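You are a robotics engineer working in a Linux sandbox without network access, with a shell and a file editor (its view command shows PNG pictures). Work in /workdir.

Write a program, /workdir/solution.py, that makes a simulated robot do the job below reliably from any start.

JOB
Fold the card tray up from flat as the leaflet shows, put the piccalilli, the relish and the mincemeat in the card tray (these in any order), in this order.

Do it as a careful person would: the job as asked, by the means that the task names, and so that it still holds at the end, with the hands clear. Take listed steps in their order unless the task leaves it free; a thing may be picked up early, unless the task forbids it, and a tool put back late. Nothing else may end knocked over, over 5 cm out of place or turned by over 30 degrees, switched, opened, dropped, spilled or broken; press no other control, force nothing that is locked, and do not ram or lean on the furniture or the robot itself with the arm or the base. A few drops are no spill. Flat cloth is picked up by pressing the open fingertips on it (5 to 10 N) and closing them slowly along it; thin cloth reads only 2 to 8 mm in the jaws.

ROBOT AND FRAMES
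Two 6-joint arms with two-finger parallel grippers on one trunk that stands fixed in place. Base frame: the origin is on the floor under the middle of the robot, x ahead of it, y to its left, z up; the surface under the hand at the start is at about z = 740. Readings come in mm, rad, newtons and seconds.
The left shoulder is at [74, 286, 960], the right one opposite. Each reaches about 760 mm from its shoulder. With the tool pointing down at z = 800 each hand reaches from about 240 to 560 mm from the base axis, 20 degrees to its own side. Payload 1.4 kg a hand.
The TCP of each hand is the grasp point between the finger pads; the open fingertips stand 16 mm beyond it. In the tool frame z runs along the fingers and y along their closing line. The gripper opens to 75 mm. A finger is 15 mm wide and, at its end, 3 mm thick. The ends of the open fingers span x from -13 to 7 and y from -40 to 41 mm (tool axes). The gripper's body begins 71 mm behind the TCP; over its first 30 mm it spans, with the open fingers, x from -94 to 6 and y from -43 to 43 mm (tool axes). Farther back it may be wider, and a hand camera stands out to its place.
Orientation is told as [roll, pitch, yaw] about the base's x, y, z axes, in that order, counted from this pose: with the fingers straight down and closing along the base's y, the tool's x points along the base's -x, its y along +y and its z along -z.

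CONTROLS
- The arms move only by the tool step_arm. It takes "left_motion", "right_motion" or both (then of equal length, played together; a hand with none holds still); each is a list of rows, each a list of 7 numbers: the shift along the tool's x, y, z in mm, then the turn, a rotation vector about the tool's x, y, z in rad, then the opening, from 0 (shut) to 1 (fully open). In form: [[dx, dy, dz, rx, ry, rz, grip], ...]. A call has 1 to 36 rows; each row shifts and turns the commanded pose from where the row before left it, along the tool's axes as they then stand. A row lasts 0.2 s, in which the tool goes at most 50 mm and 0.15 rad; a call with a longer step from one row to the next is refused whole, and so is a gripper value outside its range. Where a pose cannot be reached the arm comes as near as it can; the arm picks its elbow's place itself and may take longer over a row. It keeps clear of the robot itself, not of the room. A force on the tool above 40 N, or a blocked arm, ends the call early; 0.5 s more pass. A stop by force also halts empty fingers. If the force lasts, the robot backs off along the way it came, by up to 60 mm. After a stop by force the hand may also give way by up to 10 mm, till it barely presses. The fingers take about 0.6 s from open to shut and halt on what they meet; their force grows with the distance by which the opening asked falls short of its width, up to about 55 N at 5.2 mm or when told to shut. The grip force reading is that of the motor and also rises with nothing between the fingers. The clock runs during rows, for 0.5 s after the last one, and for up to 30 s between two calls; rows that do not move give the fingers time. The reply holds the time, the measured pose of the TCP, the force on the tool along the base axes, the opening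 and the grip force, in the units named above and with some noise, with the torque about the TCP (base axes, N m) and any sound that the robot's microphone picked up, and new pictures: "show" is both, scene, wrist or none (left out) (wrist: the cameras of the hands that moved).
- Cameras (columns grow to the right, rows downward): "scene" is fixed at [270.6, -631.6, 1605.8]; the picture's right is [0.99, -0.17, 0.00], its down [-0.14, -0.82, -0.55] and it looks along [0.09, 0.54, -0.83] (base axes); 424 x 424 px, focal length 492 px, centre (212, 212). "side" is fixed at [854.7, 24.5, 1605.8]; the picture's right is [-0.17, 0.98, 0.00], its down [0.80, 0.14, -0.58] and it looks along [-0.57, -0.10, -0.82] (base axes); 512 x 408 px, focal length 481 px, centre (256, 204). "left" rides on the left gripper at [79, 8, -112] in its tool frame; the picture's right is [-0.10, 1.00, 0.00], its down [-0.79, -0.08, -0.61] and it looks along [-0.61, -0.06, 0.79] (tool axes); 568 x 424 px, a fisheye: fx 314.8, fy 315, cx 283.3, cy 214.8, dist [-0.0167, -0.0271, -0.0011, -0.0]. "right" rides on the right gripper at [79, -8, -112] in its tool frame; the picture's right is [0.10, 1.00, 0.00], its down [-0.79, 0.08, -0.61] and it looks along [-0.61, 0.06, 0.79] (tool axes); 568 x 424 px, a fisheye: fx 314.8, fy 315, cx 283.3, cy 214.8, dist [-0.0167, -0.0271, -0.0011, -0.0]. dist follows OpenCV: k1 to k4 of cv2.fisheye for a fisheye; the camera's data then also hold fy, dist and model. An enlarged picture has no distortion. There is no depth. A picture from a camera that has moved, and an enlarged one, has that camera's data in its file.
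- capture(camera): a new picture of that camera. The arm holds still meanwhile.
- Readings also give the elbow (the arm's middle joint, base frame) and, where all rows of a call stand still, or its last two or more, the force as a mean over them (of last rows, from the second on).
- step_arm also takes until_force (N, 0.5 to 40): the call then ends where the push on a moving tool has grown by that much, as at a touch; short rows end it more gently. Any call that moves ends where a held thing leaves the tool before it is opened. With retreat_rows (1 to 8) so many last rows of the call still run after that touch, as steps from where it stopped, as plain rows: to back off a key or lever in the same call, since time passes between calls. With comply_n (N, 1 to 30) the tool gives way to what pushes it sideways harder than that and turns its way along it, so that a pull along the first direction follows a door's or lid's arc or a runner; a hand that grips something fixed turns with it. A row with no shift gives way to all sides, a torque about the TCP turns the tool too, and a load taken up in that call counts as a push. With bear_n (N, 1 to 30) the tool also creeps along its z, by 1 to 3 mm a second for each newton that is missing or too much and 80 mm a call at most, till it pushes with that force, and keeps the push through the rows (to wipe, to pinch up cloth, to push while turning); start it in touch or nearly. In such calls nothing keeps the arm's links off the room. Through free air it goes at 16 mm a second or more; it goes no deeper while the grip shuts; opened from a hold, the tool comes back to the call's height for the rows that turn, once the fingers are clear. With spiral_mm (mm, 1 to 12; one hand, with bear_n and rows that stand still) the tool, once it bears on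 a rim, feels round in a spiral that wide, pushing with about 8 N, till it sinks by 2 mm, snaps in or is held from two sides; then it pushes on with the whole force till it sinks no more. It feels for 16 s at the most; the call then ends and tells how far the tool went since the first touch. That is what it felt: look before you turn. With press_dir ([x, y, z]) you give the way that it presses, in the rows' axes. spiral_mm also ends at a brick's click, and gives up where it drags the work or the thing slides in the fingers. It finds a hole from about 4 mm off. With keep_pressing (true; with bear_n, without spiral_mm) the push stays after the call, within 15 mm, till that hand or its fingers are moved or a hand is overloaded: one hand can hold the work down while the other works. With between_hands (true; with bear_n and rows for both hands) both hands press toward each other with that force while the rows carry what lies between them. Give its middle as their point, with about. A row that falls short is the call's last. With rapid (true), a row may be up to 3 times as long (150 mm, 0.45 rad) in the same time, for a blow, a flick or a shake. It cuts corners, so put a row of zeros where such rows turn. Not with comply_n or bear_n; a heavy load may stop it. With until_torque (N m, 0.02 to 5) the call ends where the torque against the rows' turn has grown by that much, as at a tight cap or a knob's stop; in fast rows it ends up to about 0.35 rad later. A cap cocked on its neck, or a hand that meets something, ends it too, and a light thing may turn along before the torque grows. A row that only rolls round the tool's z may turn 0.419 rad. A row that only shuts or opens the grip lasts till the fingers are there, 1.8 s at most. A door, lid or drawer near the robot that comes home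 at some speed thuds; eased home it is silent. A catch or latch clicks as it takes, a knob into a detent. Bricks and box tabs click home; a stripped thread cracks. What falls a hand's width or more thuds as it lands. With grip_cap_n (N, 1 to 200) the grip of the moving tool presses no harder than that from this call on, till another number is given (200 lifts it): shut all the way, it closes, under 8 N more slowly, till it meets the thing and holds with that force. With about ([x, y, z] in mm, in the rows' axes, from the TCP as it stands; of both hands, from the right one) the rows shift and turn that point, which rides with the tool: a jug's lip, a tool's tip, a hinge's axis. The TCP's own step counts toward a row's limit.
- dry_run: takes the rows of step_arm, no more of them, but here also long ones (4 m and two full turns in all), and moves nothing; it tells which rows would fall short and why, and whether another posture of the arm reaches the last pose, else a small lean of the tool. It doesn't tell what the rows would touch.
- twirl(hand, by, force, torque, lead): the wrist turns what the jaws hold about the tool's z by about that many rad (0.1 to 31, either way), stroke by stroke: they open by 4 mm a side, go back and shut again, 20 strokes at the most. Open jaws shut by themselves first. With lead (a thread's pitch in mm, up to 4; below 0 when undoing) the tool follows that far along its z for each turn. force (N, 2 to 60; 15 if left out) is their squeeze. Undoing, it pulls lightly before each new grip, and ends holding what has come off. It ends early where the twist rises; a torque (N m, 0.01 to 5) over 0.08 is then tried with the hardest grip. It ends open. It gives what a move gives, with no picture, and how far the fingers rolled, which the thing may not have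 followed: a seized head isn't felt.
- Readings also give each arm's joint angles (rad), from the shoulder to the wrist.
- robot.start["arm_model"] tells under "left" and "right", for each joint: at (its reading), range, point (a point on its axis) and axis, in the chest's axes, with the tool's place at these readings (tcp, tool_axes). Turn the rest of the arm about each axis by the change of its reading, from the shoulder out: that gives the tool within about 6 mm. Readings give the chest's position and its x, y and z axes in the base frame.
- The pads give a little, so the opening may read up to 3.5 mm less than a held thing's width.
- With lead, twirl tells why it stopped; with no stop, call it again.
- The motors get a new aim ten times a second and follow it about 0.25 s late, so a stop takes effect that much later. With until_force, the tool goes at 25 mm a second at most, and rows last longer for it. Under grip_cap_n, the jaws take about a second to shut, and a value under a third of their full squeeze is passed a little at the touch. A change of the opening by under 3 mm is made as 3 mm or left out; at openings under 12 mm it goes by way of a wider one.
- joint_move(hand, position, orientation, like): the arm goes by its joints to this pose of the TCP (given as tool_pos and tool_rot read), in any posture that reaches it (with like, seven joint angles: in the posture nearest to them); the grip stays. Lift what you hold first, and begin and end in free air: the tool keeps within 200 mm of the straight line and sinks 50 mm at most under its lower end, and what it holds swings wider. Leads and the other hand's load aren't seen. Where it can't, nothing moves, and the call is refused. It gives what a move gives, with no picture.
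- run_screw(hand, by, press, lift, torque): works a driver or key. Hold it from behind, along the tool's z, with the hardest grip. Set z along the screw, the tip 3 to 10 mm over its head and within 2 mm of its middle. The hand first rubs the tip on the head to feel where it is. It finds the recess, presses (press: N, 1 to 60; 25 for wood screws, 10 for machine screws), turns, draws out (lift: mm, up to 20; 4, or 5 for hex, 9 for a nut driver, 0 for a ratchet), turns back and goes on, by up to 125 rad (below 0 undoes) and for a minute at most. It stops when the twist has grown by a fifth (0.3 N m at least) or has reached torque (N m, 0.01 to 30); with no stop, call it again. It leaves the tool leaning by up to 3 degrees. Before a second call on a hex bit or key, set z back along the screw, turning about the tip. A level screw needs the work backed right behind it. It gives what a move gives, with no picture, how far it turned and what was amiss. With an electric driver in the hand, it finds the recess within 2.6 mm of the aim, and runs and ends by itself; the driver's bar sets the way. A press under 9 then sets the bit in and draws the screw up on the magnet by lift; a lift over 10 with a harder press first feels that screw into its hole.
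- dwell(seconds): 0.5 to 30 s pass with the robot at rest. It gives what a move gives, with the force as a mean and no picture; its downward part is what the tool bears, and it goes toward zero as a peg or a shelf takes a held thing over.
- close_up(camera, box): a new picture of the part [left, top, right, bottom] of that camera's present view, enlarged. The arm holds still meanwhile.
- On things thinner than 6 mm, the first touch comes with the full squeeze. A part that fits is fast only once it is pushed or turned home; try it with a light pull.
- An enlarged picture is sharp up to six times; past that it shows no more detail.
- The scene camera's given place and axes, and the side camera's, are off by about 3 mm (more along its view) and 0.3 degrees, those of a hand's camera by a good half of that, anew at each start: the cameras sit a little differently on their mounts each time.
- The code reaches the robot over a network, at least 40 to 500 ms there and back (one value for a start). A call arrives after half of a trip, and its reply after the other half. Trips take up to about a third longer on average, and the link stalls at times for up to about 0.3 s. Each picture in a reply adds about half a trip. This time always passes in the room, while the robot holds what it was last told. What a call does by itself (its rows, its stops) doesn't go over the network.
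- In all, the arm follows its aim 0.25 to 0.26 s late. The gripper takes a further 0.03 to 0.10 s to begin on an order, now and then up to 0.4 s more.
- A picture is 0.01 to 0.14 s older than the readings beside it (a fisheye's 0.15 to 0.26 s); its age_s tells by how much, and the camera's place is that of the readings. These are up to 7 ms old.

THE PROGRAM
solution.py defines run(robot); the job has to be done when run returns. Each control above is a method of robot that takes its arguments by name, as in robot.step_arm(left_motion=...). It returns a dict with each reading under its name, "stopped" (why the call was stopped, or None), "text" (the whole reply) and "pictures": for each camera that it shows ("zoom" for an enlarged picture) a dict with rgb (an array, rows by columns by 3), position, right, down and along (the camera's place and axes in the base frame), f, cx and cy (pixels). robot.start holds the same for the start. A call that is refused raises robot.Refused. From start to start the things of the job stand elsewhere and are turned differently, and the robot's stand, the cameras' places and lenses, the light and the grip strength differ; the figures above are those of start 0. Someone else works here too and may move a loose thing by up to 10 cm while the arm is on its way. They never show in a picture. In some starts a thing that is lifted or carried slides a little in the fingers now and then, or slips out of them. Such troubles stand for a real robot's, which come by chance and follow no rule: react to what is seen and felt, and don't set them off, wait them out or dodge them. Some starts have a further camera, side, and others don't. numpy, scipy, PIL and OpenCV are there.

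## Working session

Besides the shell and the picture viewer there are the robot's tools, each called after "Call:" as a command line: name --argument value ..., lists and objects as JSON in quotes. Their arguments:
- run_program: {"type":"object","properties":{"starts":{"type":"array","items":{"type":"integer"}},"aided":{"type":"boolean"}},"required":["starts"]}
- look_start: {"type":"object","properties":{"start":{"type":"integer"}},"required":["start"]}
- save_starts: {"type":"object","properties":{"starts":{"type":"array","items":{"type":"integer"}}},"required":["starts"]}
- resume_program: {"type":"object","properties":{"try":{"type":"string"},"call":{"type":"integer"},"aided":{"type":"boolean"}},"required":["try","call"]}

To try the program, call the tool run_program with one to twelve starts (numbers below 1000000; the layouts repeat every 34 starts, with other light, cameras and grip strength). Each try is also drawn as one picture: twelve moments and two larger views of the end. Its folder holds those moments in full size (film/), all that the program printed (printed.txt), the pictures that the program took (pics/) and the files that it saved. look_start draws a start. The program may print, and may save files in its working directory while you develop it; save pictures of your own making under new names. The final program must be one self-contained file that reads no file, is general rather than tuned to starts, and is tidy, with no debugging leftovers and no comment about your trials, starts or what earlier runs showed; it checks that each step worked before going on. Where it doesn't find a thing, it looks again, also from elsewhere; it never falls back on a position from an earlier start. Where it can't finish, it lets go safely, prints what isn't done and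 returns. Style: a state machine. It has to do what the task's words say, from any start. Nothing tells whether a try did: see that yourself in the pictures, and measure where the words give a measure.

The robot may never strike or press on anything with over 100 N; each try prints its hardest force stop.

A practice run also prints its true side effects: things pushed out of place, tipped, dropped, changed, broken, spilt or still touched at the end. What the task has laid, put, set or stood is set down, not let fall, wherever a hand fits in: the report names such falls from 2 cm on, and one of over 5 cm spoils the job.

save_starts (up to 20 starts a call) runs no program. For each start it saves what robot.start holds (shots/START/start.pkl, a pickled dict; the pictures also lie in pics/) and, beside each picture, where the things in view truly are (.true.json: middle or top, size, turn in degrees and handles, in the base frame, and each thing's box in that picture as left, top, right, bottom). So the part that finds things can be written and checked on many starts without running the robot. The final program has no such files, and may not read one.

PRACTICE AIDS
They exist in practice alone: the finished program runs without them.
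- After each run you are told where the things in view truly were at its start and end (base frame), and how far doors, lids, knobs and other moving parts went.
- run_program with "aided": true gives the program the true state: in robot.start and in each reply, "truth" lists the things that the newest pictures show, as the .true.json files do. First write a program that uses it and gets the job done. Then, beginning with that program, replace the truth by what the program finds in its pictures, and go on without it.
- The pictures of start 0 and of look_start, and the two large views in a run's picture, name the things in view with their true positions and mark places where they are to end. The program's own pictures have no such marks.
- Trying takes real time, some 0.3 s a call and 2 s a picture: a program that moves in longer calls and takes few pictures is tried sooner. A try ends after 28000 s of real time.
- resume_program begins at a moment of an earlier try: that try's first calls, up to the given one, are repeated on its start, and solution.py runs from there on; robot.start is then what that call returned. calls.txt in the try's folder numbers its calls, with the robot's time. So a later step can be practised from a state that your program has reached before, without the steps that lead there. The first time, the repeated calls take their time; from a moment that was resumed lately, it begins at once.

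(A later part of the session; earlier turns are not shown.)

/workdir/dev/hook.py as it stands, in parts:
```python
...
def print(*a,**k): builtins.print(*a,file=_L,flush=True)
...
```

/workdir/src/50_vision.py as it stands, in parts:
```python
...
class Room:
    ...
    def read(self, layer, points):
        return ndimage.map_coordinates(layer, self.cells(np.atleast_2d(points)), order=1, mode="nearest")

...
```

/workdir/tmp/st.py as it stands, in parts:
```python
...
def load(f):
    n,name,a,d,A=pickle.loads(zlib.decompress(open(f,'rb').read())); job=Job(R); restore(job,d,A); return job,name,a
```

```bash
cd /workdir; cat src/50_vision.py; cat tmp/dev.sh; cat dev/hook.py; cat tmp/st.py; cat tmp/g9.py
```

```text
# ------------------------------------------------------------------------ vision

def disc(radius):
    return cv2.getStructuringElement(cv2.MORPH_ELLIPSE, (2 * radius + 1, 2 * radius + 1))


def sample(image, pixels, outside=0.0):
    """Values of an image between its pixels; `pixels` has rows and columns of points."""
    pixels = np.asarray(pixels, np.float32) - 0.5
    return cv2.remap(image.astype(np.float32), pixels[..., 0], pixels[..., 1], cv2.INTER_LINEAR,
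                     borderMode=cv2.BORDER_CONSTANT, borderValue=outside)


class View:
    """A picture of a hand's camera, sorted into green card, bare table and the robot's dark parts."""

    def __init__(self, picture, joints, calibration):
        self.joints, self.calibration = joints, calibration
        self.focal, self.centre = vec(picture["f"], picture["fy"]), vec(picture["cx"], picture["cy"])
        self.distortion = np.r_[np.asarray(picture["dist"], float)[::-1], 1.0]
        rgb = picture["rgb"].astype(np.float32)
        self.contrast = rgb[..., 1] - rgb[..., 0]
        self.blue, self.chroma = np.log(rgb[..., 2] + 4), np.log((rgb[..., 2] + 4) / (rgb[..., 0] + 4))
        smooth = cv2.GaussianBlur(rgb, (0, 0), 0.8) + 4
        green, pale = np.log(smooth[..., 1] / smooth[..., 0]), np.log(smooth[..., 2] / smooth[..., 1])
        red, light = pale - 1.3 * green, smooth.mean(2)
        woody = (red < 0.03) & (pale < -0.25) & (green < -0.08)
        woody &= light >= (np.median(light[woody]) if woody.any() else 0)
        red, pale, light = (a - np.median(a[woody]) if woody.any() else a for a in (red, pale, np.log(light)))
        self.card = green > 0.12
        self.table = (abs(red) < 0.11) & (pale > -0.25) & (pale < 0.12) & (light > -1.2)
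        dark = ((light < -1.2) | ((light < -0.6) & (pale > 0.15))) & ~self.card
        self.hidden = cv2.dilate(cv2.morphologyEx(dark.astype(np.uint8), cv2.MORPH_OPEN, disc(3)), disc(2)) > 0
        self.evidence = np.where(self.card, 1, np.where(self.hidden, 0, -1)).astype(np.float32)

    def camera(self):
        return self.calibration.camera(self.joints)

    def project(self, points, camera=None):
        place, axes = camera or self.camera()
        p = (points - place) @ axes
        radius = np.hypot(p[..., 0], p[..., 1]) + 1e-9
        angle = np.minimum(np.arctan2(radius, p[..., 2]), 1.3)
        scale = angle * np.polyval(self.distortion, angle**2) / radius
        return self.centre + self.focal * p[..., :2] * scale[..., None]

    def silhouette(self, tray, camera):
        mask = np.zeros(self.card.shape, np.uint8)
        polygons = tray.polygons(camera[0])
        corners = np.round((self.project(np.vstack(polygons), camera) - 0.5) * 16).astype(np.int32)
        for polygon in np.split(corners, np.cumsum([len(p) for p in polygons])[:-1]):
            cv2.fillPoly(mask, [polygon], 1, shift=4)
        return mask

    def find_edges(self, tray, camera, reach):
        """Where the tray's silhouette is seen: its edge samples, their pixels and the normals there."""
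        points, normals = tray.edges(camera[0])
        pixels = self.project(points, camera)
        ahead = self.project(points + np.cross(normals, tray.panels()[EDGE_PANELS, 3]), camera) - pixels
        out = np.c_[ahead[:, 1], -ahead[:, 0]] / (norm(ahead)[:, None] + 1e-9)
        out *= np.sign(((self.project(points + normals, camera) - pixels) * out).sum(1))[:, None]
        steps = np.arange(-reach - 3, reach + 3.01, 0.5)
        lines = pixels[:, None] + steps[None, :, None] * out[:, None]
        mask = cv2.morphologyEx(self.silhouette(tray, camera), cv2.MORPH_CLOSE, disc(2))
        near = sample(mask, pixels[:, None] + vec(-3, 2.5, 5)[None, :, None] * out[:, None])
        on_rim = (near[:, 0] > 0.9) & (near[:, 1:].max(1) < 0.1)
        contrast, evidence = sample(self.contrast, lines), sample(self.evidence, lines)
        fall = (contrast[:, 4:-8] - contrast[:, 8:-4]) * ((evidence[:, :-12] > 0.9) & (evidence[:, 12:] < -0.9))
        rows, best = np.arange(len(fall)), np.clip(fall.argmax(1), 1, fall.shape[1] - 2)
        before, peak, after = (fall[rows, best + k] for k in (-1, 0, 1))
        offset = steps[6 + best] + 0.5 * np.clip(0.5 * (before - after) / (before - 2 * peak + after - 1e-6), -1, 1)
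        found = on_rim & (peak > 3) & (before > 0) & (after > 0)
        return np.flatnonzero(found), (pixels + offset[:, None] * out)[found], out[found]


def nudged(camera, change):
    return camera[0] + change[:3], from_rotvec(change[3:]) @ camera[1]


def fit_edges(views, tray, tray_spread, camera_spread, reaches):
    """Fit the tray's numbers and the cameras' poses, each within its spread, to the silhouettes.

    Gives the tray, the cameras, the fit's Jacobian and the misfits in pixels.
    """
    free = np.flatnonzero(tray_spread)
    spread = np.r_[tray_spread[free], np.tile(camera_spread, len(views))]
    cameras = [view.camera() for view in views]

    def unpack(x):
        changes = x[len(free):].reshape(-1, 6)
        return tray.but(free, tray.values[free] + x[:len(free)]), list(map(nudged, cameras, changes))

    def misfits(x):
        now, poses = unpack(x)
        return np.concatenate([((view.project(now.edges(pose[0])[0][index], pose) - pixels) * out).sum(1)
                               for view, pose, (index, pixels, out) in zip(views, poses, edges)])

    def residuals(x, soft):
        e = misfits(x)
        return np.r_[np.sign(e) * soft * np.sqrt(np.log1p((e / soft)**2)), x / spread]

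    x = np.zeros(len(spread))
    for reach in reaches:
        now, poses = unpack(x)
        edges = [view.find_edges(now, pose, reach) for view, pose in zip(views, poses)]
        fit = least_squares(residuals, x, x_scale=spread, args=(max(0.7, reach / 5),), max_nfev=8)
        x = fit.x
    return (*unpack(x), fit.jac, misfits(x))


def table_grid(xs, ys, height):
    x, y = np.meshgrid(xs, ys, indexing="ij")
    return np.stack([x, y, np.full_like(x, TABLE + height, float)], -1)


def blank_template(yaw, cell):
    """+1 on the flat blank and -1 in a band round it, with the blank's middle in the centre."""
    half = int(260 / cell)
    mask = np.zeros((2 * half + 1, 2 * half + 1), np.uint8)
    for polygon in Tray.flat(Frame(yaw=yaw)).polygons(vec(0, 0, 2 * TABLE)):
        cv2.fillPoly(mask, [np.round(polygon[:, 1::-1] / cell + half).astype(np.int32)], 1)
    return 2 * mask.astype(np.float32) - cv2.dilate(mask, disc(int(24 / cell)))


def match_blank(view, yaws, cell=6.0):
    """The share of the blank that is seen, and its frame, where it best matches the view."""
    xs, ys = np.arange(-60, 1000, cell), np.arange(-800, 800, cell)
    evidence = sample(view.evidence, view.project(table_grid(xs, ys, CARD)))
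    matches = []
    for yaw in yaws:
        template = blank_template(yaw, cell)
        _, score, _, (j, i) = cv2.minMaxLoc(cv2.matchTemplate(evidence, template, cv2.TM_CCORR))
        half = len(template) // 2
        matches.append((score / abs(template).sum(), Frame(xs[i + half], ys[j + half], yaw)))
    return max(matches, key=lambda match: match[0])


@dataclass
class Sighting:
    """A camera's pose in the frame of the flat blank, and the weights of its errors."""
    view: View
    place: np.ndarray
    axes: np.ndarray
    weights: np.ndarray


def sight_blank(view, frame):
    """Measure the camera's pose from the outline of the flat blank; None if too little shows."""
    spread = vec(40, 40, 40, 0.12, 0.12, 0.12)
    _, [(place, axes)], jac, misfits = fit_edges([view], Tray.flat(frame), np.zeros(15), spread, (20, 12, 6, 3, 3))
    if len(misfits) < 55 or np.median(abs(misfits)) > 0.6:
        return None
    covariance = np.linalg.inv(jac.T @ jac) + np.diag(vec(0.7, 0.7, 0.7, 0.0025, 0.0025, 0.0025)**2)
    weights = np.linalg.inv(np.linalg.cholesky(covariance))
    return Sighting(view, frame.from_base(place), frame.axes.T @ axes, weights)


def calibrate(calibrations, batches):
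    """Fit both arms' errors to batches [(frame of the blank, sightings)]; gives the fitted frames."""
    spread = np.tile(Calibration.SPREAD, 2)

    def apply(x):
        for sign, values in zip(SIGNS, x[:30].reshape(2, 15)):
            calibrations[sign].values = values.copy()
        return [Frame(*pose) for pose in x[30:].reshape(-1, 3)]

    def residuals(x):
        errors = []
        for frame, (_, sightings) in zip(apply(x), batches):
            for seen in sightings:
                place, axes = seen.view.camera()
                turn = to_rotvec(axes @ (frame.axes @ seen.axes).T)
                errors.append(seen.weights @ np.r_[place - frame.to_base(seen.place), turn])
        return np.concatenate(errors + [x[:30] / spread])

    start = np.concatenate([calibrations[s].values for s in SIGNS] + [(f.x, f.y, f.yaw) for f, _ in batches])
    scale = np.r_[spread, np.tile((10, 10, 2), len(batches))]
    return apply(least_squares(residuals, start, x_scale=scale, loss="soft_l1", f_scale=2.5, max_nfev=30).x)


def find_blank(views):
    """The flat blank's frame and the sightings of it, from views that may be badly calibrated."""
    share, frame = max((match_blank(view, np.arange(-90, 90, 6)) for view in views), key=lambda m: m[0])
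    if share < 0.5:
        return None, []
    sightings = []
    for view in views:
        share, own = match_blank(view, frame.yaw + np.arange(-12, 13, 3))
        if share > 0.35 and norm(own.origin - frame.origin) < 110:
            sightings.append(sight_blank(view, own))
    return frame, [seen for seen in sightings if seen]


# The states that an end goes through: flat, flap up by either hinge, creased, half rolled, rolled.
CHAIN_STATES = ((0, 0, 0), (0, 0, 30), (0, 0, 54), (0, 55, 0), (40, 2, 53), (52, 35, 75), (90, 75, 104))


def fit_tray(views, expected, known=()):
    """The tray that explains the views best, and the share of its silhouette that is seen as card.

    The numbers with the indices `known`, and what the silhouettes do not tell, stay as expected.
    """
    cameras = [view.camera() for view in views]
    free = np.isin(np.arange(15), known, invert=True)
    reluctance = vec(0, 0, 0, 30, 30, *[1] * 10)        # pixels that a degree has to explain
    unit = np.eye(15)
    shifts = [unit[0], unit[1], 0.4 * unit[2]]
    bends = [2 * unit[k] for k in range(3, 15) if free[k]]
    bends += [2 * (unit[a] - unit[b]) for chain in CHAIN.values() for a, b in itertools.combinations(chain, 2) if free[a]]
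    choices = ([(index, range(0, 91, 15)) for index in WALL.values()]
               + [(index, range(-30, 91, 15)) for index in EAR.values()]
               + [(chain, CHAIN_STATES) for chain in CHAIN.values()])

    def masks(tray):
        return [view.silhouette(tray, camera) for view, camera in zip(views, cameras)]

    def score(tray):
        seen = sum(cv2.mean(view.evidence, mask)[0] * cv2.countNonZero(mask) for view, mask in zip(views, masks(tray)))
        return seen / len(views) - reluctance @ abs(tray.values - expected.values)

    def choose(tray):
        for index, values in choices:
            if free[index].all():
                tray = max([tray] + [tray.but(index, value) for value in values], key=score)
        return tray

    def climb(tray, moves, scales):
        best = score(tray)
        for scale in scales:
            for move in moves * 2:
                for step in (scale * move, -scale * move):
                    while (better := score(Tray(tray.values + step))) > best:
                        tray, best = Tray(tray.values + step), better
        return tray

    tray = max((choose(climb(first, shifts, (24, 8, 3))) for first in (expected, choose(expected))), key=score)
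    tray = climb(choose(climb(tray, shifts + bends, (6, 3))), shifts + bends, (1.5,))
    spread = vec(8, 8, 3, 1, 1, *[8] * 10) * free
    tray = fit_edges(views, tray, spread, vec(1, 1, 1, 0.004, 0.004, 0.004), (6, 3))[0]
    inside = np.concatenate([view.evidence[mask > 0] for view, mask in zip(views, masks(tray))])
    return tray, (inside > 0).sum() / max(1, (inside != 0).sum())


def find_lids(view, xs, ys):
    """The round white labels on standing jars, brighter or paler than the gold round them: x, y and contrast."""
    grid = table_grid(xs, ys, JAR_HEIGHT + 1)
    pixels = view.project(grid)
    white = cv2.GaussianBlur(np.dstack([sample(view.blue, pixels), 2 * sample(view.chroma, pixels)]), (0, 0), 0.7)
    usable = sample(~view.hidden & ~view.card, pixels) > 0.9
    cell = xs[1] - xs[0]

    def at(radius, angle):
        shift = np.float32([[1, 0, 0], [0, 1, 0]])
        shift[:, 2] = -radius / cell * cos_sin(angle)[::-1]
        return cv2.warpAffine(white, shift, usable.shape[::-1], borderMode=cv2.BORDER_REPLICATE)

    steps = [np.maximum(*cv2.split(at(LABEL_RADIUS - 3, a) - at(LABEL_RADIUS + 2.5, a))) for a in range(0, 360, 22)]
    steps = np.sort(steps, 0)
    score = np.where(cv2.blur(usable.astype(np.float32), (15, 15)) > 0.7, steps[1:5].mean(0), 0)
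    peaks = np.argwhere((score > 0.12) & (score == ndimage.maximum_filter(score, int(30 / cell))))
    return [(*centre_of_label(view, grid[i, j]), score[i, j]) for i, j in peaks]


def centre_of_label(view, guess):
    """The middle of a lid's label, from its rim all round."""
    rays = np.array([[*cos_sin(a), 0] for a in range(0, 360, 12)])
    radii = LABEL_RADIUS + np.arange(-5, 5.01, 0.5)
    pale = sample(np.exp(view.chroma), view.project(guess + rays[:, None] * radii[None, :, None]))
    rim = radii[2 + (pale[:, :-4] - pale[:, 4:]).argmax(1)]
    fit = least_squares(lambda x: rays[:, :2] @ x[:2] + x[2] - rim, vec(0, 0, LABEL_RADIUS), loss="soft_l1")
    return guess[:2] + fit.x[:2]


def find_jars(views, xs, ys):
    """Places of jars, the surest first."""
    lids = np.array([lid for view in views for lid in find_lids(view, xs, ys)]).reshape(-1, 3)
    jars = []
    while len(lids):
        near = norm(lids[:, None, :2] - lids[None, :, :2]) < 14
        best = (near @ lids[:, 2]).argmax()
        group = lids[near[best]]
        if group[:, 2].sum() < 0.7:
            break
        jars.append(np.average(group[:, :2], 0, group[:, 2]))
        lids = lids[norm(lids[:, :2] - jars[-1]) > 40]
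    return jars


class Room:
    """Where the table is bare, and how high whatever stands behind that may be."""
    CELL = 4.0
    XS, YS = np.arange(100, 860, CELL), np.arange(-720, 720, CELL)

    def __init__(self, views, blank, jars):
        grid = table_grid(self.XS, self.YS, 0)
        bare = np.zeros(grid.shape[:2], np.uint8)
        for view in views:
            seen = (sample(view.table, view.project(grid)) > 0.5).astype(np.uint8)
            bare |= cv2.morphologyEx(seen, cv2.MORPH_OPEN, disc(2))
        for polygon in Tray.flat(blank).polygons(vec(0, 0, 2 * TABLE)):
            cv2.fillPoly(bare, [np.round(self.cells(polygon)[::-1].T).astype(np.int32)], 1)
        for jar in jars:
            bare[norm(grid[..., :2] - jar) < JAR_RADIUS + 8] = 1
        holes = ndimage.label(cv2.morphologyEx(bare, cv2.MORPH_CLOSE, disc(6)) == 0)[0]
        bare = (holes == 0) | (np.bincount(holes.ravel())[holes] * self.CELL**2 < 120**2)
        parts = ndimage.label(ndimage.binary_opening(bare, disc(5)))[0]
        bare = parts == parts[tuple(np.round(self.cells(blank.origin)).astype(int))]
        self.inset = self.CELL * (ndimage.distance_transform_edt(bare) - ndimage.distance_transform_edt(~bare))
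        behind = ~bare & np.maximum.accumulate(bare, 0)
        self.gap = self.CELL * ndimage.distance_transform_edt(~behind)
        self.height = np.minimum(350, 2.2 * self.CELL * np.cumsum(behind, 0))

    def cells(self, points):
        points = np.asarray(points, float)
        return np.array([points[..., 0] - self.XS[0], points[..., 1] - self.YS[0]]) / self.CELL

    def read(self, layer, points):
        return ndimage.map_coordinates(layer, self.cells(np.atleast_2d(points)), order=1, mode="nearest")

    def support(self, points):
        """How far the points lie within the bare table."""
        return self.read(self.inset, points)

    def clearance(self, points):
        """About how far the points are from what stands behind the bare table."""
        points = np.atleast_2d(points)
        above = points[:, 2] - TABLE - self.read(self.height, points)
        return self.read(self.gap, points) + 0.4 * above


#!/bin/bash
# dev.sh "opt=..,opt=.." [statefile] [extra.py]
cd /workdir; cat src/*.py dev/hook.py > solution.py; echo "OPT.update($1)" >> solution.py
if [ -n "$2" ]; then echo "OPT['resume']='$(base64 -w0 $2)'" >> solution.py; fi
if [ -n "$3" ]; then cat $3 >> solution.py; fi
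python3 -m py_compile solution.py


# ======== dev hook
import pickle, builtins, base64, zlib, time, traceback
np.set_printoptions(precision=1,suppress=True,linewidth=200)
_L=open('log.txt','w')
def print(*a,**k): builtins.print(*a,file=_L,flush=True)
OPT=dict(truth_hinges=False,stop=None,resume=None,verbose=False,save_views=True,first=None)
class Spy:
    def __init__(s,r): s.r=r; s.n=0; s.truth={}; s.start=r.start; s.Refused=r.Refused; s.pics=[]; s.note(r.start); s.t=0
    def note(s,r):
        for x in r.get('truth') or []: s.truth[x['name']]=x
        s.t=r.get('t',s.t if hasattr(s,'t') else 0)
    def __getattr__(s,name):
        def call(**k):
            s.n+=1; r=getattr(s.r,name)(**k); s.note(r)
            x=[l[:110] for l in r['text'].split('\n') if l and not l.startswith(('stops so','t:','left_','right_','chest','left joints','right joints','stopped','picture','truth','left:','right:'))]
            if r.get('stopped') or (x and name!='capture'): print('   #%d'%s.n,name,(r.get('stopped') or '')[:110],*x)
            return r
        return call
def true_tray(spy,ref=None):
    T=spy.truth
    if 'card tray' not in T: return None
    t=T['card tray']; ref=0 if ref is None else ref; yaw=(t['yaw']-90-ref+90)%180-90+ref; flip=abs((t['yaw']-90-yaw+180)%360-180)<90
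    f={'front':'back','back':'front','left':'right','right':'left'} if flip else {}
    g=lambda n:T.get('card tray '+' '.join(f.get(w,w) for w in n.split()),{'now':np.nan})['now']
    return Tray([*t['centre'][:2],yaw,g('back wall'),g('front wall')]+[g(f'{e} {s} ear') for e in('left','right') for s in('back','front')]+[g(f'{e} {n}') for e in('left','right') for n in('outer wall','wall top','inner wall')])
def fmt(v):
    r=lambda a:' '.join('%.0f'%x for x in a)
    return f'{v[0]:.0f},{v[1]:.0f},{v[2]:.1f} W {r(v[3:5])} E {r(v[5:9])} L {r(v[9:12])} R {r(v[12:15])}'
_fit=fit_tray; _pic=Arms.picture; _move=Arms.move
def picture(self,sign):
    p=self.robot.capture(camera=HANDS[sign])['pictures'][HANDS[sign]]; v=self.last_view=View(p,self.joints(sign),self.calibration[sign])
    v.raw={k:(cv2.imencode('.png',x)[1] if k=='rgb' else x) for k,x in p.items()}; return v
Arms.picture=picture
def raw(views): return [(v.raw,v.joints,v.calibration.sign,v.calibration.values.copy(),v.calibration.tip_lift) for v in views]
def fit_tray(views,expected,*a,**k):
    spy=JOB.arms.robot; t0=time.time(); tray,share=_fit(views,expected,*a,**k); T=true_tray(spy,tray.values[2])
    if OPT['save_views']: pickle.dump((raw(views),expected.values,None if T is None else T.values,tray.values),open('look%03d.pkl'%spy.n,'wb'))
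    if T is None: print('   fit',fmt(tray.values),'%.2f'%share)
    else:
        e=tray.values-T.values; print('   true',fmt(T.values),'| err',e[:3],{i:round(x) for i,x in enumerate(e) if i>2 and abs(x)>(1.5 if i<5 else 7)},'%.2f'%share,'tilt',spy.truth['card tray']['tilt'])
        if OPT['truth_hinges']: tray=tray.but(slice(3,15),np.where(np.isnan(T.values[3:]),tray.values[3:],T.values[3:])); share=1
    return tray,share
_call=Arms.call
def status(self,hands):
    spy=self.robot; s='   #%d '%spy.n
    for g in hands:
        A=self.aim[g]; p=self.where(g); s+=f"{HANDS[g][0]} {p.round()} e{(p-self.frame.from_base(A.position+A.axes@A.tip)).round()} F{self.force(g).round()} w{self.width(g):.0f} g{self.grip_force(g):.0f} "
    if spy.truth and OPT.get('peek',True):
        spy.note(spy.r.capture(camera=HANDS[list(hands)[0]])); spy.n+=1; s+='\n        '+fmt(true_tray(spy,self.frame.yaw).values)+' t%d'%spy.truth['card tray']['tilt']
    print(s)
PEND=None
def call(self,*a,**k):
    global PEND
    if PEND and PEND[0]: status(self,PEND[1])
    if PEND: PEND[0]=True
    _call(self,*a,**k)
Arms.call=call
def move(self,ways,*a,**k):
    global ROWS_PER_CALL,PEND
    split=LABEL in OPT.get('split',()) or STATE in OPT.get('split',()); ROWS_PER_CALL=OPT.get('rows',3) if split else 36
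    PEND=[False,list(ways)] if split else None
    try: _move(self,ways,*a,**k)
    finally: PEND=None
    v=OPT['verbose']
    if split or v and (STATE in v or LABEL in v): status(self,ways)
Arms.move=move
_hover=Mover.hover
def hover(self,jar,grip):
    r=_hover(self,jar,grip); spy=self.arms.robot
    pickle.dump((raw([self.arms.last_view]),jar,grip,jars_text(JOB)),open('hover%03d.pkl'%spy.n,'wb'))
    if r is None or norm(r-jar)>8: print('   hover',jar,grip,'saw',r)
    return r
Mover.hover=hover
def enc(x):
    if isinstance(x,Frame): return ('F',astuple(x))
    return ('N',x.__name__,hasattr(x,'__self__')) if callable(x) else x
def dec(job,x):
    if isinstance(x,tuple) and x and x[0]=='F': return Frame(*x[1])
    if isinstance(x,tuple) and x and x[0]=='N': return getattr(job,x[1]) if x[2] else globals()[x[1]]
    return x
def snapshot(job):
    d=dict(job.__dict__); d.pop('survey',None); a=d.pop('arms'); A={k:v for k,v in a.__dict__.items() if k not in('robot','reply','surroundings','last_view')}
    if job.tuned: d['batches']=[]
    d['batches']=[(astuple(f),[(s.view.joints,s.view.calibration.sign,s.place,s.axes,s.weights) for s in S]) for f,S in d['batches']]
    d['tray']=job.tray and job.tray.values; d['home']=job.home and astuple(job.home); d['room']={k:v.astype(np.float16) for k,v in a.surroundings.__dict__.items()}
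    d['tries']={tuple(map(enc,k)):v for k,v in job.tries.items()}
    A['frame']=astuple(A['frame']); A['calibration']={s:(c.values,c.tip_lift) for s,c in A['calibration'].items()}; A['aim']={s:dict(x.__dict__) for s,x in A['aim'].items()}
    return d,A
def restore(job,d,A):
    a=job.arms; a.__dict__.update(A); a.frame=Frame(*A['frame']); a.calibration={s:Calibration(s,*c) for s,c in A['calibration'].items()}; a.aim={s:Aim(**x) for s,x in A['aim'].items()}
    job.__dict__.update(d); job.tray=Tray(d['tray']); job.home=Frame(*d['home']); room=Room.__new__(Room); room.__dict__.update({k:v.astype(float) for k,v in d['room'].items()}); del job.room
    a.surroundings=room; job.tries=collections.Counter({tuple(dec(job,x) for x in k):v for k,v in d['tries'].items()})
    def view(q,s): v=View.__new__(View); v.joints=q; v.calibration=a.calibration[s]; return v
    job.batches=[(Frame(*f),[Sighting(view(q,s),*r) for q,s,*r in S]) for f,S in d['batches']]
def jars_text(job):
    T=job.arms.robot.truth; s=str(np.array(job.jars).round().astype(int).tolist()).replace(' ','')
    return s+' true '+' '.join('%d,%d,%d'%(*T[n]['centre'][:2],T[n]['centre'][2]-775)+(' TILT%d'%T[n]['tilt'] if T[n]['tilt']>2 else '') for n in('piccalilli','relish','mincemeat') if n in T) if T else s
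def wrap(name):
    f=getattr(Job,name)
    def g(self,*a):
        global STATE,LABEL
        spy=self.arms.robot; label=(a[0].__name__,*[x for x in a[1:] if not isinstance(x,Frame)]) if name=='fold' else (name,*a); STATE=label[0]; LABEL=label
        if name not in('decide','look'):
            print('@%d t%.0f'%(spy.n,spy.t),*label)
            if self.home: open('state%03d.pkl'%spy.n,'wb').write(zlib.compress(pickle.dumps((spy.n,name,tuple(map(enc,a)),*snapshot(self)))))
            if name=='recover' and OPT.get('no_recover'): return None
            SEEN[label]+=1
            if label[0] in OPT.get('once',()) and SEEN[label]>1: return None
            if SEEN[label]>OPT.get('most',9) and name not in('recover','seek_jars'): return None
            if OPT['stop'] and label[:len(OPT['stop'])]==OPT['stop']: return None
        r=f(self,*a)
        if name=='survey' and self.home: print('   blank',fmt(self.tray.values)[:16],'home',astuple(self.home),'jars',jars_text(self))
        if name=='seek_jars' or name=='look' and self.loaded(): print('   jars',jars_text(self))
        if name=='tune':
            C=self.arms.calibration; fr,S=self.batches[-1]
            print('   res',np.array([norm(s.view.camera()[0]+200*s.view.camera()[1][:,2]-self.tray.frame.to_base(s.place+200*s.axes[:,2])) for s in S]).max().round(1),len(S),'lift',np.array([C[s].tip_lift for s in SIGNS]))
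        return r
    g.__name__=name; setattr(Job,name,g)
LABEL=None; SEEN=collections.Counter()
for _n in 'survey seek_jars look tune decide drag fold park load recover finish stand_up'.split():
    if hasattr(Job,_n): wrap(_n)
def run(robot):
    global JOB,STATE
    STATE=''; spy=Spy(robot)
    if OPT['resume']:
        n,name,a,d,A=pickle.loads(zlib.decompress(base64.b64decode(OPT['resume']))); spy.n=n
        spy.start=spy.dwell(seconds=.5); JOB=Job(spy); restore(JOB,d,A); nxt=OPT['first'] or (name,*[dec(JOB,x) for x in a])
        JOB.survey=lambda:(getattr(JOB,nxt[0]),*nxt[1:])
    else: JOB=Job(spy)
    try: JOB.run()
    except SystemExit: pass
    except Exception: print(traceback.format_exc()); raise
    print('end #%d t%.0f'%(spy.n,spy.t),'clicks',JOB.arms.clicks)
exec(open('/workdir/tmp/ev.py').read().split("if __na"+"me__")[0])
h=open('/workdir/dev/hook.py').read(); exec(h[h.index('def enc('):h.index('def jars_text')])
class R: start=pickle.load(open('/workdir/shots/0/start.pkl','rb'))
def load(f):
    n,name,a,d,A=pickle.loads(zlib.decompress(open(f,'rb').read())); job=Job(R); restore(job,d,A); return job,name,a
exec(open('/workdir/tmp/ev.py').read().split("if __name__")[0])
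h=open('/workdir/dev/hook.py').read(); exec(h[h.index('def enc('):h.index('def jars_text')])
class R: start=pickle.load(open('/workdir/shots/0/start.pkl','rb'))
def load(f):
    n,name,a,d,A=pickle.loads(zlib.decompress(open(f,'rb').read())); job=Job(R); restore(job,d,A); return job,name,a
if __name__=='__main__':
    job,name,a=load('/workdir/runs/098_start19/state067.pkl'); m=job.mover_for(a[0]); jar=job.jars[a[0]]; print(jar,list(m.grips(jar,(0,12,24,36,48)))); grip,spot,there=m.plan_parking(jar,job.home); print(grip,spot,there)
    A=job.arms; s=grip[0]; A.frame=job.home; A.aim[s]=A.interpolate(s,[Way((0,s*220,160))])[-1]; A.frame=Frame()
    for i,x in enumerate(A.interpolate(s,[m.at_jar(jar,grip[1],grip[2],HOVER,FULL),m.at_jar(jar,grip[1],grip[2],0,FULL)])):
        q=inverse(*x.command,s)[0]; print(i+1,x.command[0].round(),np.degrees(q).round(),round(gap_to_platform(q,s)))
```

```bash
cd /workdir; cat dev/x22.py; cat > tmp/b1.py <<'E'
exec(open('/workdir/tmp/ev.py').read().split("if __name__")[0])
D=pickle.load(open('/workdir/runs/101_start24/probe2.pkl','rb'))
print(len(D)); print(collections.Counter(d[3][:200] if 'body' not in d[3] else 'body' for d in D).most_common(5))
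print([d[3] for d in D if 'body' in d[3]][:3])
E
python3 tmp/b1.py
```

```text
CAL= {1: ([-0.009622568471614279, 0.005501196950269963, -0.00613095611576421, 0.0068167366699108944, -0.07303101274522751, -0.04693721413682997, -11.275063029418833, -1.0181956741102278, -1.2079385331990788, -1.2763467204718535, 0.6753969713494323, -0.8665257414821128, 0.00502558337003625, -0.0010970887906239127, -0.0010821011296150052], 0.9484908277003115), -1: ([0.0036975181263938844, -0.00391640604091423, 0.01946443494948915, 0.06250308930132063, -0.005632487835663675, 0.06112039924819612, 11.27510831433586, 1.0184407732491179, -1.9425860435990856, -0.29092730618758, 1.9141860514534748, -3.9788958784985105, 0.0014844493908573496, 5.476056973880524e-05, -2.8066693651729187e-05], 1.3870887529299125)}
def probe(self):
    a=self.arms; a.frame=Frame(); s=-1
    a.calibration={k:Calibration(k,np.array(v),l) for k,(v,l) in CAL.items()}; a.recalibrated()
    def show(t): print(t,(read_pose(a.reply,s)[0]-a.aim[s].command[0]).round(1),np.degrees(a.joints(s)-inverse(*a.aim[s].command,s)[0]).round(1),'t %.1f'%a.reply['t'])
    for rows in (1,16,24):
        a.move({s:[Way((350,-230,160),DOWN,FULL),wait(3)]}); a.anchor()
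        w=Mover.at_jar((540,-390),45,0,HOVER,FULL,rows); print('rows',len(a.interpolate(s,[w])),'elbow steps',np.degrees(np.diff([inverse(*x.command,s)[0][2] for x in a.interpolate(s,[w])]))[-5:].round(), 't %.1f'%a.reply['t'])
        a.move({s:[w,wait(1)]}); show('end')
        r=a.robot.capture(camera='right'); print([k for k in r if 'right' in k][:2],r.get('t'))
        for k in range(3): a.dwell(.5); show('dwell')
    a.calibration={k:Calibration(k) for k in SIGNS}; a.recalibrated()
    a.move({k:[Way((380,k*300,170),across(k),FULL),wait(3)] for k in SIGNS}); a.anchor()
    rng=np.random.default_rng(0); out=[]
    while len(out)<260:
        s=int(rng.choice(SIGNS)); P=vec(rng.uniform(170,300),s*rng.uniform(60,520),TABLE+rng.choice([46,136])); R=leaned(s*rng.uniform(-125,60),rng.choice([0,0,12,24]))
        q,spare=inverse(P,R,s)
        if spare<5 or min((q-JOINT_LOW).min(),(JOINT_HIGH-q).min())<0.03 or gap_to_platform(q,s)<0: continue
        p0,R0=a.aim[s].command; mid=P+vec(130,0,0)
        rows=[[*map(float,(mid-p0)@R0),*map(float,to_rotvec(R0.T@R)),1.],[*map(float,(P-mid)@R),0,0,0,1.]]
        t=a.robot.r.dry_run(**{HANDS[s]+'_motion':rows})['text']; out.append((s,P,R,t))
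    pickle.dump(out,open('probe2.pkl','wb'))
    return None
Job.survey=probe
260
[('every row is in reach', 223), ('body', 37)]
["left hand would fall short: row 2 (row 2: the arm would meet the robot's body; short by 20.0 mm and 0.0 rad; no clear posture reaches the last pose from here; it does with the tool turned by [0.105, 0.506, 0.0] rad about the base axes)", "left hand would fall short: row 2 (row 2: the arm would meet the robot's body; short by 16.0 mm and 0.0 rad; no clear posture reaches the last pose from here; it does with the tool turned by [-0.105, 0.244, -0.052] rad about the base axes)", "left hand would fall short: row 2 (row 2: the arm would meet the robot's body; short by 16.0 mm and 0.0 rad; no clear posture reaches the last pose from here; it does with the tool turned by [0.087, 0.244, 0.0] rad about the base axes)"]
```

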